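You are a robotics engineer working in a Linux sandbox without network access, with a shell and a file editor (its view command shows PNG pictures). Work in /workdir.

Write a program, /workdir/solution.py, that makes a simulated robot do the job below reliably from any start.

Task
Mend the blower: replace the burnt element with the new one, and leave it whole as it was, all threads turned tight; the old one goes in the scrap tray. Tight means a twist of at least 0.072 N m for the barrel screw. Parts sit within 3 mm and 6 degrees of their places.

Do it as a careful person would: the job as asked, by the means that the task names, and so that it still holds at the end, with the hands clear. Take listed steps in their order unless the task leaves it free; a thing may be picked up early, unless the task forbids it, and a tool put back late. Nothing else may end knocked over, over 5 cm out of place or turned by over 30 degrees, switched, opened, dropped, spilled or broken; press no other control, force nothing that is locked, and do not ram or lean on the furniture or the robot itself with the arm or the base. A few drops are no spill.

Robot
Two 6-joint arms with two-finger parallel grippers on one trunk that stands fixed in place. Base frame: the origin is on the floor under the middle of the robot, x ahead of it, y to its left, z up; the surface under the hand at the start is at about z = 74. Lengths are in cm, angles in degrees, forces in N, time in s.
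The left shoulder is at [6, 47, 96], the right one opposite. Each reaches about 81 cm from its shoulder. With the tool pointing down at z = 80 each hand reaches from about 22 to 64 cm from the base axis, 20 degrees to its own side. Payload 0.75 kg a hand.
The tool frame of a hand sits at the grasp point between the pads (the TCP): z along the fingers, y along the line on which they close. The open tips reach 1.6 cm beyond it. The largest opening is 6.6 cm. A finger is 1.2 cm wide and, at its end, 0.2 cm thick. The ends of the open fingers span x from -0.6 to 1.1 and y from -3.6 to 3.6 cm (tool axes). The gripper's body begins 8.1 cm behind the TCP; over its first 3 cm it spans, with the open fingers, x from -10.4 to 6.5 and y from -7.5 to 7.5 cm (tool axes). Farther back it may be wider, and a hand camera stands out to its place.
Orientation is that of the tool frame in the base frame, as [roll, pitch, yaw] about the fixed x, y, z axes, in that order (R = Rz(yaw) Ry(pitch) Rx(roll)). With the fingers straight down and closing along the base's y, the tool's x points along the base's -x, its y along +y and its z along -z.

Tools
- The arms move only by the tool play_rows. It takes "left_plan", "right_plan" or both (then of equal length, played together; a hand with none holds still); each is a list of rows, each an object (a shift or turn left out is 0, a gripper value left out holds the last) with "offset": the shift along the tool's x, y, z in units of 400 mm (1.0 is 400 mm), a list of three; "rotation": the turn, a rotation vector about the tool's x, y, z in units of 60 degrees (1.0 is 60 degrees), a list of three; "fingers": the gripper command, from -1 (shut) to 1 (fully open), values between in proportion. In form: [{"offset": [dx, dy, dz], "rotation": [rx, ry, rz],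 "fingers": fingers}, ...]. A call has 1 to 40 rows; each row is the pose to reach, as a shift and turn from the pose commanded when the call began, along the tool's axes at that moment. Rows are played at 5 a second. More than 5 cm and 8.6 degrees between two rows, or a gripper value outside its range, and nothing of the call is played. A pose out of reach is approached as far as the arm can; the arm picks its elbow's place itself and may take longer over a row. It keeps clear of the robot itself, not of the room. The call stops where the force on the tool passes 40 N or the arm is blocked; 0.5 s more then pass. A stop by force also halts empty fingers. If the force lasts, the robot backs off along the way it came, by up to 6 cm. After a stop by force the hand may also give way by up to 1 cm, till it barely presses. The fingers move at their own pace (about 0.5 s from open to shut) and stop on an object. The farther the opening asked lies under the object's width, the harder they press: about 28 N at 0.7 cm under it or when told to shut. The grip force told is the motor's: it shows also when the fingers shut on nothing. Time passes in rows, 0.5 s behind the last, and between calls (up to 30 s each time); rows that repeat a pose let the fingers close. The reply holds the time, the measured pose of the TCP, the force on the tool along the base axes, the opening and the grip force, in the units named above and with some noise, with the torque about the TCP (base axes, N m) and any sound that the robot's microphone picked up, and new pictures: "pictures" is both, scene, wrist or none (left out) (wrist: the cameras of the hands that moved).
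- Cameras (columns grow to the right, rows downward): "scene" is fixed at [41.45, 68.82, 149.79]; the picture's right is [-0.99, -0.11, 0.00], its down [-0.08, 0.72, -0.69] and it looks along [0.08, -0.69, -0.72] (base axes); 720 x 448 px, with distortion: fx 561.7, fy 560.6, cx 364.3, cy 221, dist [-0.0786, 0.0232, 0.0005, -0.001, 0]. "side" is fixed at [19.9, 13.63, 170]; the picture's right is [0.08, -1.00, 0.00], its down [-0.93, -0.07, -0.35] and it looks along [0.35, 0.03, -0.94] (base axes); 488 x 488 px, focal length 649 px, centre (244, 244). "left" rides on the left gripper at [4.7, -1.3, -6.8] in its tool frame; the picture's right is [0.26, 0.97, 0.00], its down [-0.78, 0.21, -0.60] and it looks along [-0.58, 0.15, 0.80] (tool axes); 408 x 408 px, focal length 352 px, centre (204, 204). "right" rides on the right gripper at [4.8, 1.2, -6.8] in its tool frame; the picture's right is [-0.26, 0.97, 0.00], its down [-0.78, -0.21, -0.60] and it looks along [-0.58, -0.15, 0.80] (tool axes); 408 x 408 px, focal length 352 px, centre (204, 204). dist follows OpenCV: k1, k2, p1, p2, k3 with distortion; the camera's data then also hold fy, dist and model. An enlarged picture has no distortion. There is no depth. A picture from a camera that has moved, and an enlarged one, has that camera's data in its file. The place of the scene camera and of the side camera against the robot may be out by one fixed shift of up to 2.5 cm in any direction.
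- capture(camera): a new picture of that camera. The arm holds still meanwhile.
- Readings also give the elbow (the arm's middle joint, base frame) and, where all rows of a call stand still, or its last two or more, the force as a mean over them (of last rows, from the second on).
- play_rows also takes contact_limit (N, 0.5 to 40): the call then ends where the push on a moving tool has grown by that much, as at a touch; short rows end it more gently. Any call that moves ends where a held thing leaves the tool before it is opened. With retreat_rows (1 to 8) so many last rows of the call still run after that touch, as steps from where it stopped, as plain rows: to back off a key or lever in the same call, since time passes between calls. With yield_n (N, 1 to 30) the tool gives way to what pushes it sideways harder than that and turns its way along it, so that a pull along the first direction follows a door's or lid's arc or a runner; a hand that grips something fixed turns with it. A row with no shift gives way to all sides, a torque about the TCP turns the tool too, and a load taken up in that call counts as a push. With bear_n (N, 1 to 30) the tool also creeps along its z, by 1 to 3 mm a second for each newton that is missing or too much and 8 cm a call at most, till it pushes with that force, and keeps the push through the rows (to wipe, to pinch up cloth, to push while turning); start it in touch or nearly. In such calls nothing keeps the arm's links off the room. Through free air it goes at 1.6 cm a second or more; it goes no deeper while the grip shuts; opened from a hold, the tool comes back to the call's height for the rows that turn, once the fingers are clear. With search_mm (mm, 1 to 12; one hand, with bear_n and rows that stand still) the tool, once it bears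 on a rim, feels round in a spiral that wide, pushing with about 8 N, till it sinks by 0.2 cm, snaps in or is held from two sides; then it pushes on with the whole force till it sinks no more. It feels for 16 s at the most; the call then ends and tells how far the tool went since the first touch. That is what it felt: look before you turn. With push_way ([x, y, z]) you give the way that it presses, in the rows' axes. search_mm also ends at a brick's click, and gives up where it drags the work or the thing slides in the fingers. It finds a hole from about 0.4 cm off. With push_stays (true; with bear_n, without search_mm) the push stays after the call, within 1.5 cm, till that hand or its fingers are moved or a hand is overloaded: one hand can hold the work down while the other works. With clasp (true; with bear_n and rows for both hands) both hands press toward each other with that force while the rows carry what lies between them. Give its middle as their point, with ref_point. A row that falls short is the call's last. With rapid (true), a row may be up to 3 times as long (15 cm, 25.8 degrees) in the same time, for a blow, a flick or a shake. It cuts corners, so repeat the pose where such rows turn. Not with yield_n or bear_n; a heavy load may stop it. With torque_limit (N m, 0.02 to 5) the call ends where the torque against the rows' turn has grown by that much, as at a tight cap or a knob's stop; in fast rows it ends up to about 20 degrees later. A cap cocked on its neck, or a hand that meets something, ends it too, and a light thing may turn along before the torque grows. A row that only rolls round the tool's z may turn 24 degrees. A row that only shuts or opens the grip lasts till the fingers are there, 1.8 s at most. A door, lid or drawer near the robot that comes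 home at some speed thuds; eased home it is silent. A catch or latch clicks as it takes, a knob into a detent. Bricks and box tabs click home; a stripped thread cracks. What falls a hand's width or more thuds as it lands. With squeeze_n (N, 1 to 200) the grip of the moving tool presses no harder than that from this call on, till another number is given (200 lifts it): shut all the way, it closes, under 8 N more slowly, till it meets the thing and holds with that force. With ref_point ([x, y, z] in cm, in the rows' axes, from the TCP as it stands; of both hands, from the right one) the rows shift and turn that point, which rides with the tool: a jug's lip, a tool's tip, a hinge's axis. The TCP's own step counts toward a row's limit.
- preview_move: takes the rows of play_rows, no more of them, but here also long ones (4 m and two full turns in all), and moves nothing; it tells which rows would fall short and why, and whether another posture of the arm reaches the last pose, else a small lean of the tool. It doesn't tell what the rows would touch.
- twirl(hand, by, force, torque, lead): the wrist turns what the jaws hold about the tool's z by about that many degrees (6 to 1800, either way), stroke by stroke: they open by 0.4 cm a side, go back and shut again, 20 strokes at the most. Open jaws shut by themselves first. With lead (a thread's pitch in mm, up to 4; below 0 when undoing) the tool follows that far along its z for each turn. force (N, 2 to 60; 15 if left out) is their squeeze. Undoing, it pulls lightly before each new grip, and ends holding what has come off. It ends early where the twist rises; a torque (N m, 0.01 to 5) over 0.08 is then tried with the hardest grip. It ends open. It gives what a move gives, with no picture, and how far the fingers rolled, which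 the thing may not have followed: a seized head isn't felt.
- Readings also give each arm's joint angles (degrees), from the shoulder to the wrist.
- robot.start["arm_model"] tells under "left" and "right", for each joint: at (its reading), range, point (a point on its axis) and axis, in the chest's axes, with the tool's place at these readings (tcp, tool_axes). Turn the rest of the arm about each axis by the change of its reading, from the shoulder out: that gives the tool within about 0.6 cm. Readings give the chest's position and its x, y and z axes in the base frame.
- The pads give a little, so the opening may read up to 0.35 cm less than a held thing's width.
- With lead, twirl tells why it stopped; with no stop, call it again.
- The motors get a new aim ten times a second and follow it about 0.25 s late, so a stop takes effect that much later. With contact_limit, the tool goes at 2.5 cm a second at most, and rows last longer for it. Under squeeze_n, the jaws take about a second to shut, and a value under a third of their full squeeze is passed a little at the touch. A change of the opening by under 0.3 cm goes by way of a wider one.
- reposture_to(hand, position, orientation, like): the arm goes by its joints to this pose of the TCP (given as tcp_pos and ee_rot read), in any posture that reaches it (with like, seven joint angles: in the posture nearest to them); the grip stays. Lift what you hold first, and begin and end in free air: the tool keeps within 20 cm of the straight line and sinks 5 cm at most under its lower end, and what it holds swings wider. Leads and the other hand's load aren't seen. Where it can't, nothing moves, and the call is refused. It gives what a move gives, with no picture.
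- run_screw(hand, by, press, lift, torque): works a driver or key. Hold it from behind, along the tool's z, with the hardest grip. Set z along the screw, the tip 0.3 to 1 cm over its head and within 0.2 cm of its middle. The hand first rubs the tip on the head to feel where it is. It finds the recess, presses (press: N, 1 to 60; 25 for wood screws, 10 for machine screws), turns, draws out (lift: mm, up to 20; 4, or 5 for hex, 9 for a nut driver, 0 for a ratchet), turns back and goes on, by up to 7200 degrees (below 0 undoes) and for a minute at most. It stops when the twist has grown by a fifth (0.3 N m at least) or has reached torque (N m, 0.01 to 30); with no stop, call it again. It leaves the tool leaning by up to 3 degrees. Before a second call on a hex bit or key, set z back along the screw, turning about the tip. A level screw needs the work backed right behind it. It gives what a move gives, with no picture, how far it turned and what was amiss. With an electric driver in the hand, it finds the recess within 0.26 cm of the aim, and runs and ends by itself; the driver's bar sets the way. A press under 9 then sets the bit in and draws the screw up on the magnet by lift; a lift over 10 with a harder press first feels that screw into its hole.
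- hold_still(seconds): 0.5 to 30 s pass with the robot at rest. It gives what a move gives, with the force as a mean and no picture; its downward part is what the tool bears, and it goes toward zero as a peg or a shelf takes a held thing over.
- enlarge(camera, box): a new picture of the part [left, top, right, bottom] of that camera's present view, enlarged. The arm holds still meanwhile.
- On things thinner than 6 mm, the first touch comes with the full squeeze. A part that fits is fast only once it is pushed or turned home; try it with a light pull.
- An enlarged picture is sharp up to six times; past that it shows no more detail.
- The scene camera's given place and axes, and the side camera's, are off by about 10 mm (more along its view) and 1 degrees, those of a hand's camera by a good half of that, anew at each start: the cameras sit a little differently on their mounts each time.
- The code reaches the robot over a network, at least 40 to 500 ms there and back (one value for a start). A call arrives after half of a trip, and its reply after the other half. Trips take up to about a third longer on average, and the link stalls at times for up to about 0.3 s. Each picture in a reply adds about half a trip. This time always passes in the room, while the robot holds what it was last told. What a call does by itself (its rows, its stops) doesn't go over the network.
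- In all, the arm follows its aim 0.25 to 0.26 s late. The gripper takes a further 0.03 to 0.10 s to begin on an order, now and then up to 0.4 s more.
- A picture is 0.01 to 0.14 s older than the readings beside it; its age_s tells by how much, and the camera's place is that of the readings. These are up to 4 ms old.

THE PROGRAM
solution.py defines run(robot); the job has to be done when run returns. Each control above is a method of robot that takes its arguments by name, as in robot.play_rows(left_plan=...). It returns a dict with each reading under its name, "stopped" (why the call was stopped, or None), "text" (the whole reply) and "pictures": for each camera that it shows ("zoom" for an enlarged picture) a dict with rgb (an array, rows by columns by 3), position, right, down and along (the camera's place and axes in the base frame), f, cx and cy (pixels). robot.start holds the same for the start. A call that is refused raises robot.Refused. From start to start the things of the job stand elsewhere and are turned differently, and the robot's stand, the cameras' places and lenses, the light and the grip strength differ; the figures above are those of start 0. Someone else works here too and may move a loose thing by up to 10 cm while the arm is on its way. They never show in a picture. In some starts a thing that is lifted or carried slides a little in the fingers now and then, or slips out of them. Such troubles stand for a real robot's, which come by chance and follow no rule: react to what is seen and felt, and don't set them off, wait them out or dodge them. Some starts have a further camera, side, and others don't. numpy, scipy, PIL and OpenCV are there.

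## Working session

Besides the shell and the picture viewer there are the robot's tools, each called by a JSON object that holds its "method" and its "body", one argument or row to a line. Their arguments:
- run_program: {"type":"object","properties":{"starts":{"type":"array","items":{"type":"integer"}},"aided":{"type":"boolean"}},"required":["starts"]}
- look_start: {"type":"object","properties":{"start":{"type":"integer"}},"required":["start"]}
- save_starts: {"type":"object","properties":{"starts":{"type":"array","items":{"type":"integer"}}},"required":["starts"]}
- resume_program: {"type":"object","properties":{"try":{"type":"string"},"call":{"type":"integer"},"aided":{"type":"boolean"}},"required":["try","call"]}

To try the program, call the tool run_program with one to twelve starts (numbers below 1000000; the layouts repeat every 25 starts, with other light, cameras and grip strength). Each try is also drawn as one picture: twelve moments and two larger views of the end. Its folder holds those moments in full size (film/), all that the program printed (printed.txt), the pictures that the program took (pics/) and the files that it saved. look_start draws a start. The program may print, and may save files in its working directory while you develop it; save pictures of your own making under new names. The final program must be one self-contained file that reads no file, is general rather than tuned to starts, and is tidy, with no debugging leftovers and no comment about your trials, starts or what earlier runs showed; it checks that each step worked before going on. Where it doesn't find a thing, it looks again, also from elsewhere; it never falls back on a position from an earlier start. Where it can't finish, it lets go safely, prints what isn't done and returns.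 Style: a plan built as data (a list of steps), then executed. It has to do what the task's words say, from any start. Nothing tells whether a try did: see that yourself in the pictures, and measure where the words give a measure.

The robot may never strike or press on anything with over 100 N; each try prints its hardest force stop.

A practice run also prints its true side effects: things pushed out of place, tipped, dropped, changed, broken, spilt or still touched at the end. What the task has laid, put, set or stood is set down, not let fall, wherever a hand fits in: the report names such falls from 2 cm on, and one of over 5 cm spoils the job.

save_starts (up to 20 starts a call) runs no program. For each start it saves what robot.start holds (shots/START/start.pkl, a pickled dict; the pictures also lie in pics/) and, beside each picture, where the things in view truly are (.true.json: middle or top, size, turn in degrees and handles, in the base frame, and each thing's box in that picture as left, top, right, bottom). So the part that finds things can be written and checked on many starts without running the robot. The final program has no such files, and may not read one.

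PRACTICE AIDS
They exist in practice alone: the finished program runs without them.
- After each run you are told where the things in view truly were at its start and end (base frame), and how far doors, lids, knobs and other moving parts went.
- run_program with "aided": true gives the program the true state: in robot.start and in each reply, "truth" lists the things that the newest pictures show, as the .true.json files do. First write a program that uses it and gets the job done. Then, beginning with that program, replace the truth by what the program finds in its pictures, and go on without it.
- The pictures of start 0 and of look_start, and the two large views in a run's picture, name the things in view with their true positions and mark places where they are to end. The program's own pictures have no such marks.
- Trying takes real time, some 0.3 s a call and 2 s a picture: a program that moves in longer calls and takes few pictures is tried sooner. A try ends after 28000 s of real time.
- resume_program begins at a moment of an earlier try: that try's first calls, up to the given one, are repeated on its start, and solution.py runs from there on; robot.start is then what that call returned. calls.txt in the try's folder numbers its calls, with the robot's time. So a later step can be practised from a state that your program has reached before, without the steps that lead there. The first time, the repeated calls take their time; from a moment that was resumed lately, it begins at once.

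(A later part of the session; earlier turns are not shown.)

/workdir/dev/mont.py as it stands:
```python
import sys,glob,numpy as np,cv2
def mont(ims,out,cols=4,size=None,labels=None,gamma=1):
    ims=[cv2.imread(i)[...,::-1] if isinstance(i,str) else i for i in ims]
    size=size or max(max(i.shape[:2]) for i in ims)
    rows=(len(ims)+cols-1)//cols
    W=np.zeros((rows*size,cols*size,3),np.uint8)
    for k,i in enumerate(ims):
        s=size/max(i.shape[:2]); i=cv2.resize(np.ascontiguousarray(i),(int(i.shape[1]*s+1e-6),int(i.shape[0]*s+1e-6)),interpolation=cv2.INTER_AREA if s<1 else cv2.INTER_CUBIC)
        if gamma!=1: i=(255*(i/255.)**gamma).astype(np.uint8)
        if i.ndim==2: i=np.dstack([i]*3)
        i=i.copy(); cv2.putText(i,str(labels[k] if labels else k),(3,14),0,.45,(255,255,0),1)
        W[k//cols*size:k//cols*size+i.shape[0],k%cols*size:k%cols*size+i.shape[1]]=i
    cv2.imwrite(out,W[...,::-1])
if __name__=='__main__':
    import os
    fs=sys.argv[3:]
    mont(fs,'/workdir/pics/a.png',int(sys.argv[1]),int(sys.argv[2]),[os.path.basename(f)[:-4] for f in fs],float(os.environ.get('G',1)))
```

View /workdir/start0/pics/000_scene.png

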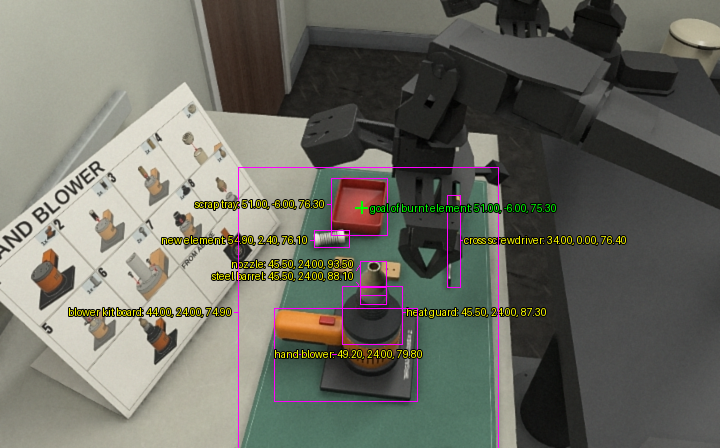

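```bash
cd /workdir; for r in 060 064; do grep -E "stroke|STEP|seat|entry|!|~" runs/$r*/printed.txt | cut -c1-190; done; grep -E "seat|entry|!|~" runs/063*/printed.txt | cut -c1-160; cat runs/065*/printed.txt runs/066*/printed.txt | cut -c1-160 | tail -40
```

```text
STEP 3 undo [0] call 139 t 187.0 real 0
   before [0.37 3.1  0.88]   stroke 0 -1 269 [0.12 3.02 0.68] 97.95 tip 0.92 [ 0.09 -0.02 12.9 ] -0.07 [84.4, 84.4]
   before [0.14 3.12 0.68]   stroke 0 -1 270 [0.17 3.13 0.76] 98.02 tip 0.72 [-0.01 -0.04 12.9 ] -0.02 [84.5, 84.4]
   before [0.06 3.09 0.74]   stroke 0 -1 269 [0.08 3.18 0.8 ] 98.07 tip 0.85 [-0.09 -0.03 12.9 ] -0.05 [84.6, 84.4]
   before [0.01 3.11 0.83]   stroke 0 -1 270 [0.1  3.22 0.88] 98.14 tip 0.82 [-0.1  -0.02 12.89] 0.02 [84.6, 84.4]
   before [0.28 3.17 1.13]   stroke 0 -1 269 [0.1  3.2  0.91] 98.16 tip 0.87 [-0.1  -0.01 12.89] -0.01 [84.7, 84.4]
   before [0.03 3.1  0.91]   stroke 0 -1 270 [0.11 3.21 0.97] 98.23 tip 0.92 [-0.09 -0.02 12.89] 0.0 [84.7, 84.4]
   before [0.08 3.08 1.02]   stroke 0 -1 270 [0.13 3.19 1.05] 98.3 tip 0.87 [-0.1  -0.02 12.88] -0.01 [84.8, 84.4]
   before [0.02 3.1  1.05]   stroke 0 -1 269 [0.12 3.22 1.1 ] 98.35 tip 0.92 [-0.09 -0.01 12.88] 0.02 [84.8, 84.4]
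   before [0.05 3.1  1.13]   stroke 0 -1 270 [0.12 3.19 1.17] 98.41 tip 0.92 [-0.08 -0.01 12.88] 0.0 [84.9, 84.4]
   before [0.08 3.04 1.16]   stroke 0 -1 270 [0.16 3.17 1.15] 98.39 tip 0.89 [-0.07 -0.01 12.87] -0.01 [84.9, 84.4]
   before [-0.01  3.03  1.17]   stroke 0 -1 270 [0.13 3.17 1.15] 98.38 tip 0.94 [-0.06 -0.01 12.87] -0.04 [84.9, 84.4]
   before [0.03 3.06 1.14]   stroke 0 -1 270 [0.11 3.12 1.15] 98.39 tip 0.87 [-0.06 -0.01 12.87] 0.01 [84.9, 84.4]
STEP 4 undo [1] call 290 t 365.3 real 225
   before [ 0.09 -3.12  0.78]   stroke 1 -1 270 [ 0.12 -3.    0.72] 97.96 tip 0.91 [-0.08 -0.01 12.88] -0.03 [84.9, 84.4]
   before [ 0.05 -3.13  0.75]   stroke 1 -1 269 [ 0.14 -3.04  0.8 ] 98.01 tip 0.90 [-0.05 -0.02 12.88] 0.01 [84.9, 84.5]
   before [ 0.04 -3.09  0.8 ]   stroke 1 -1 270 [ 0.13 -3.01  0.84] 98.06 tip 0.96 [-0.05 -0.02 12.87] 0.01 [84.9, 84.6]
   before [ 0.06 -3.13  0.88]   stroke 1 -1 269 [ 0.12 -3.06  0.93] 98.14 tip 0.89 [-0.05 -0.02 12.87] -0.01 [84.9, 84.6]
   before [ 0.05 -3.13  0.93]   stroke 1 -1 269 [ 0.13 -3.05  0.97] 98.19 tip 0.87 [-0.06 -0.01 12.87] -0.01 [84.9, 84.7]
   before [ 0.07 -3.12  0.96]   stroke 1 -1 270 [ 0.12 -3.02  1.04] 98.26 tip 0.93 [-0.05 -0.01 12.87] -0.01 [84.9, 84.7]
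   before [ 0.04 -3.14  1.05]   stroke 1 -1 270 [ 0.1  -3.04  1.11] 98.32 tip 0.93 [-0.05 -0.01 12.87] -0.02 [84.9, 84.8]
   before [ 0.07 -3.17  1.12]   stroke 1 -1 270 [ 0.1  -3.07  1.18] 98.38 tip 0.93 [-0.07 -0.01 12.87] 0.01 [84.9, 84.9]
   before [ 0.03 -3.12  1.2 ]   stroke 1 -1 270 [ 0.14 -3.05  1.22] 98.4 tip 0.93 [-0.06 -0.01 12.86] 0.02 [84.9, 84.9]
   before [-0.03 -3.14  1.18]   stroke 1 -1 270 [ 0.14 -3.08  1.17] 98.37 tip 0.92 [-0.07 -0.01 12.86] -0.01 [84.9, 84.9]
   before [ 0.03 -3.12  1.21]   stroke 1 -1 270 [ 0.19 -3.06  1.21] 98.4 tip 0.94 [-0.07 -0.01 12.85] -0.03 [84.9, 84.9]
   before [-0.02 -3.17  1.22]   stroke 1 -1 270 [ 0.16 -3.07  1.21] 98.39 tip 0.94 [-0.07 -0.01 12.85] 0.0 [84.9, 84.9]
STEP 5 put_back ['driver'] call 434 t 538.4 real 430
    ~~~~~~~~~~~~~~^^^^^^^
    ~~~~~~~~~^^^^^^^^^^^^^^
STEP 12 tighten [0] call 785 t 923.3 real 0
   before [0.04 3.05 1.16]   stroke 0 1 270 [-0.02  2.83  1.11] 98.35 tip 0.93 [ 0.05  0.03 12.98] 0.04 [84.8, 84.9]
   before [0.03 3.03 1.1 ]   stroke 0 1 269 [-0.    2.83  1.06] 98.29 tip 0.95 [ 0.02 -0.01 12.98] 0.01 [84.8, 84.9]
   before [-0.03  3.04  1.06]   stroke 0 1 270 [-0.06  2.85  1.  ] 98.22 tip 0.95 [-0.02 -0.01 12.98] 0.0 [84.7, 84.9]
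   before [0.04 3.04 1.  ]   stroke 0 1 269 [-0.01  2.86  0.95] 98.17 tip 0.93 [ 0.01  0.   12.97] 0.02 [84.6, 84.9]
   before [0.04 3.06 1.07]   stroke 0 1 270 [0.01 2.87 0.89] 98.11 tip 0.96 [-0.01 -0.01 12.97] 0.04 [84.6, 84.9]
   before [-0.01  3.05  0.9 ]   stroke 0 1 270 [-0.03  2.86  0.82] 98.04 tip 0.96 [-0.04 -0.01 12.97] 0.05 [84.5, 84.9]
   before [0.02 3.04 0.83]   stroke 0 1 270 [-0.08  2.87  0.77] 97.99 tip 0.99 [-0.04 -0.01 12.97] 0.03 [84.5, 84.9]
   before [0.02 3.03 0.76]   stroke 0 1 270 [-0.03  2.86  0.7 ] 97.93 tip 0.96 [-0.04 -0.   12.97] 0.02 [84.4, 84.9]
   before [0.04 3.04 0.71]      ! call 928 stopped in row 3 (left hand): the torque grew by the amount asked; the commanded pose is n
   stroke 0 1 38 [0.11 3.04 0.72] 97.94 tip 0.96 [-0.05  0.   12.97] -0.01 [84.4, 84.9]
STEP 13 tighten [1] call 930 t 1100.7 real 185
   before [ 0.   -3.16  1.13]   stroke 1 1 269 [-0.07 -3.3   1.08] 98.34 tip 0.96 [-0.07  0.   12.97] 0.01 [84.4, 84.8]
   before [ 0.04 -3.16  1.09]   stroke 1 1 270 [-0.03 -3.31  1.04] 98.29 tip 0.98 [-0.05 -0.   12.97] 0.02 [84.4, 84.8]
   before [ 0.03 -3.2   1.05]   stroke 1 1 269 [-0.04 -3.32  0.98] 98.23 tip 0.95 [-0.07 -0.   12.96] 0.02 [84.4, 84.7]
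   before [ 0.02 -3.16  0.96]   stroke 1 1 269 [-0.07 -3.33  0.92] 98.17 tip 0.94 [-0.07 -0.   12.96] -0.01 [84.4, 84.6]
   before [ 0.09 -3.03  1.21]   stroke 1 1 270 [ 0.04 -3.31  0.87] 98.1 tip 1.00 [-0.07 -0.   12.95] 0.01 [84.4, 84.6]
   before [ 0.04 -3.16  0.85]   stroke 1 1 269 [-0.06 -3.27  0.79] 98.02 tip 0.94 [-0.16 -0.03 12.95] -0.02 [84.4, 84.5]
   before [ 0.18 -2.96  1.12]   stroke 1 1 270 [-0.13 -3.64  1.01] 98.23 tip 0.97 [-0.18  0.   12.95] 0.02 [84.4, 84.5]
   before [-0.01 -3.19  0.82]   stroke 1 1 270 [-0.11 -3.31  0.68] 97.93 tip 0.97 [-0.2   0.01 12.95] 0.02 [84.4, 84.4]
   before [-0.02 -3.14  0.72]      ! call 1041 stopped in row 8 (left hand): the torque grew by the amount asked; the commanded pose is n
   stroke 1 1 125 [ 0.15 -3.32  0.69] 97.89 tip 0.97 [-0.19  0.01 12.94] -0.25 [84.4, 84.4]
   before [-0.01 -3.18  0.76]      ! call 1052 stopped in row 5 (left hand): the torque grew by the amount asked; the commanded pose is n
   stroke 1 1 60 [ 0.12 -3.21  0.7 ] 97.91 tip 0.92 [-0.19  0.01 12.94] -0.36 [84.4, 84.4]
STEP 14 put_back ['driver'] call 1055 t 1243.5 real 363
STEP 15 put_on ['guard'] call 1088 t 1288.5 real 408
   entry guard [-0.    0.1   4.32]
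   seat guard [0.01 0.01 0.06] [-0.19  0.41  0.01]
STEP 16 put_on ['nozzle'] call 1146 t 1340.4 real 455
   entry nozzle [ 0.03 -0.01  7.06]
   seat nozzle [ 0.07 -0.02  7.06] [-0.16 -0.35  0.1 ]
STEP 17 clear_hands [] call 1183 t 1372.7 real 490
      ~ call 540 ['heard: pop']
   entry new element [-0.03  0.05  0.41]
      ~ call 699 ['heard: snap']
   seat new element [ 0.2  -0.32 -0.03] [ -2.04   4.61 179.33]
   entry sleeve [ 0.04 -0.03  4.84]
   seat sleeve [0.   0.07 0.04] [0.1  0.17 0.07]
   entry barrel [-0.04 -0.02  6.41]
   seat barrel [0.03 0.02 0.03] [-0.05  0.22 -0.1 ]
   shut 1195 left nozzle gap [3.2] h 2.06 off [ 0.03  0.03 -0.  ] axis [-0.  0. -1.]
0.3 [ 0.01 -0.   -0.02] [-3.2, 2.5, 7.4] [[45.7, 24.0, 93.6]]
0.6 [ 0.03 -0.02 -0.09] [0.8, 1.1, 16.4] [[45.7, 24.0, 93.6]]
0.9 [ 0.15 -0.06 -0.67] [1.0, -1.0, 17.3] [[45.7, 24.0, 93.6]]
1.2 [ 0.14 -0.07 -1.35] [-2.2, 1.7, 13.3] [[45.7, 24.0, 93.6]]
1.5 [ 0.08 -0.06 -1.36] [14.8, -7.9, 0.9] [[45.7, 24.0, 93.6]]
1.8 [ 0.1  -0.05 -1.36] [9.0, -4.1, 11.4] [[45.7, 24.0, 93.6]]
0 [-0.4   0.09 -1.15] [-0.6, 0.6, -17.1] [[45.2, 24.1, 93.6]]
-0.3 [-0.42  0.09 -0.59] [1.3, -1.4, -20.8] [[45.2, 24.1, 93.7]]
-0.6 [-0.15  0.07 -0.16] [6.8, -4.4, -22.5] [[45.5, 24.1, 93.8]]
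-0.9 [ 0.48 -0.12  3.7 ] [-0.2, -0.9, -5.3] [[46.2, 23.9, 97.6]]
-1.2 [-0.21  0.17  1.07] [0.2, 0.2, 2.2] [[45.5, 24.2, 95.0]]
-1.5 [-0.2   0.01  1.25] [-1.1, 1.2, 0.4] [[45.5, 24.0, 95.2]]
-1.8 [-0.03 -0.1   1.72] [7.5, -4.9, -2.5] [[45.7, 23.9, 95.7]]
END call 1221 real 74 t 1410.2 cpu 2 {'play_rows': [22.0, 38.0, 22.0], 'capture': [3.0, 1.0, 0.0], 'hold_still': [13.0, 34.0, 15.0]}
   shut 1194 left nozzle gap [1.35] h 5.29 off [-0.01  0.02 -0.  ] axis [ 0.01  0.   -1.  ]
      ~ call 1195 ['heard: snap']
0.3 [-0.01  0.03 -0.17] [4.2, -1.5, 10.1] 1.35 [[45.6, 24.0, 93.5]]
0 [-0.02  0.02 -0.16] [-8.7, 5.6, -0.8] [[45.6, 24.0, 93.5]]
-0.3 [-0.03  0.02 -0.16] [-1.0, 0.6, -9.7] [[45.6, 24.1, 93.5]]
      ~ call 1198 ['heard: pop']
-0.6 [-0.06  0.    0.66] [1.9, -0.4, -5.6] [[45.6, 24.0, 94.3]]
-0.9 [-0.03 -0.02  0.95] [1.0, 0.3, -5.3] [[45.6, 24.0, 94.6]]
-1.2 [-0.02 -0.03  1.15] [1.9, -0.3, -6.0] [[45.6, 24.0, 94.8]]
END call 1200 real 17 t 1388.7 cpu 2 {'play_rows': [14.0, 15.0, 16.0], 'capture': [3.0, 1.0, 0.0]}
```

```bash
cd /workdir; df -h . | tail -1; du -sh runs; ls runs/064*; ls runs/064*/pics | head -5; ls runs/064*/pics | wc -l; cat dev/tune.py | head -40; cat dev/refit.py
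```

```text
/dev/vda        252G  2.7G   79G   4% /
1.1G	runs
calls.txt
film
film.png
log.pkl
pics
printed.txt
s13.pkl
s14.pkl
s15.pkl
s16.pkl
s17.pkl
s18.pkl
solution.py
1000_zoom.json
1000_zoom.png
1003_left.json
1003_left.png
1006_left.json
154
import sys,json,os
sys.path.insert(0,'/workdir/dev')
exec(open('/workdir/dev/S.py').read())
from mont import mont
def loadpic(f):
    p=json.load(open(f[:-4]+'.json')); p['rgb']=cv2.imread(f)[...,::-1].copy(); return p
COL={ANY:(255,255,0),PALE:(255,255,255),DARK:(0,255,255),WARM:(255,0,0),COOL:(0,0,255),GREEN:(0,255,0),NOT_GREEN:(255,0,255)}
NOSCREEN=np.zeros((0,4,3))
def faces_of(items):
    F=[m.quads[m.solid&m.facing(-R.T@p)]@R.T+p for m,p,R in items]
    return np.concatenate(F) if F else NOSCREEN
def overlay(view,items,scale=2,gamma=.7,crop=None,extra=[],pad=20):
    im=(255*(view.rgb/255)**gamma).astype(np.uint8); P=[];T=[]
    for k,(m,p,R) in enumerate(items):
        loc,n,t=view.trace(m,p,R,Screen(faces_of([x for j,x in enumerate(items) if j!=k]+extra),NOSCREEN),most=700)
        P.append(view.project(loc@R.T+p));T.append(t)
    x0=y0=0
    if crop is not None:
        Q=np.vstack([P[k] for k in crop])
        if len(Q):
            c=(Q.min(0)+Q.max(0))/2;h=int(min(np.ptp(Q,axis=0).max()/2+pad,view.size.min()/2-1)); c=np.clip(c,h,view.size-h-1).astype(int)
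            x0,y0=c-h; im=im[y0:y0+2*h,x0:x0+2*h]; scale=scale*408/(2*h)
    im=cv2.resize(im,None,fx=scale,fy=scale,interpolation=cv2.INTER_CUBIC)
    for p,t in zip(np.vstack(P),np.concatenate(T)):
        q=(p-[x0,y0]+.5)*scale-.5
        cv2.circle(im,(int(q[0]*16),int(q[1]*16)),10,COL[t],-1,cv2.LINE_AA,4)
    return im
def anchor(model,loc):
    a,b=model.ends[:,0],model.ends[:,1]; d=b-a; L=np.maximum((d*d).sum(1),1e-9)
    t=np.clip((loc@d.T-(a*d).sum(1))/L,0,1)
    dist=(loc*loc).sum(1)[:,None]-2*(loc@a.T+t*(loc@d.T))+(a*a).sum(1)+2*t*(a*d).sum(1)+t*t*L
    e=dist.argmin(1); return e,t[np.arange(len(e)),e][:,None]
def lens(v,P):
    if not hasattr(v,'f0'): v.f0,v.c0=v.f,v.centre
    v.f=v.f0*(1+P.get('df',0)/100); v.centre=v.c0+vec(P.get('dcx',0),P.get('dcy',0))*v.f0/352
def tune(scene,P,shots,sig,reaches=(8,6,4,3,3,2,2),fixed=(),psig=0.5,verbose=True):
    """scene(P,shot)->list of (model,p,R) in shot frame; shot: dict(view,group,p,R) ; groups share a 6-dof correction with prior sig (about frame origin).
    Items flagged by a 4th element False are only occluders."""
    names=[k for k in P if k not in fixed]; P0=dict(P); groups=sorted({s['group'] for s in shots}); n=len(names); N=n+6*len(groups)
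    for s in shots: s.setdefault('p0',s['p']); s.setdefault('R0',s['R'])
# python3 dev/refit.py run name cols size calls... : refits the present model in logged views; green = found, red = not
exec(open('/workdir/dev/tune.py').read())
def load(run,sel=()):
    L=pickle.load(open(glob.glob('/workdir/runs/%s*'%run)[0]+'/log.pkl','rb'))
    return [e for e in L if not sel or any((int(s.split('-')[0])<=e['call']<=int(s.split('-')[-1])) for s in sel)]
def refit(e,name,model=None,sig=(.15,.15,.15,1,1,1)):
    v=View(e['view']); m=model or MODELS[name]; p,R=e['all'][name]
    scr=Screen(faces_of([(MODELS[n],*pr) for n,pr in e['all'].items() if n!=name]),faces_of([(hand_model(g),a,b) for g,a,b in e['hands']]))
    step,cov,found,n=v.fit(m,p,R,np.diag(np.square(sig)),scr)
    return v,m,p+step[:3],turn(step[3:])@R,scr,found,n,R.T@step[:3],R.T@step[3:]
def draw(v,m,p,R,scr,size,crop=True):
    loc,nor,t=v.trace(m,p,R,scr); pts=loc@R.T+p; pix=v.project(pts); noise=np.hypot(.45,.012*v.f/pts[:,2])
    miss,st=v.nearest_edges(pix,nor,t,2+np.median(noise)); ok=(np.abs(miss/noise)<2)&(st>3)
    im=(255*(v.rgb/255)**.75).astype(np.uint8); c=(pix.min(0)+pix.max(0))/2; h=int(min(np.ptp(pix,axis=0).max()/2+15,v.size.min()/2-1)) if crop else int(v.size.min()/2-1); c=np.clip(c,h,v.size-h-1).astype(int)
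    x0,y0=c-h; k=size/(2*h); im=cv2.resize(im[y0:y0+2*h,x0:x0+2*h],(size,size),interpolation=cv2.INTER_CUBIC)
    for q,o in zip((pix-[x0,y0]+.5)*k-.5,ok): cv2.circle(im,(int(q[0]*16),int(q[1]*16)),14,(0,255,0) if o else (255,0,0),-1,cv2.LINE_AA,4)
    return im
if __name__=='__main__':
    run,name,cols,size=sys.argv[1:5]; ims=[];lab=[]
    for e in load(run,sys.argv[5:]):
        if name not in [i[0] for i in e['items']]: continue
        v,m,p,R,scr,f,n,d,r=refit(e,name); print(e['call'],'%.2f'%f,n,d,r)
        if n>=15: ims.append(draw(v,m,p,R,scr,int(size),not os.environ.get('FULL'))); lab.append('%d %.2f'%(e['call'],f))
    mont(ims,'/workdir/pics/a.png',int(cols),int(size),lab)
```

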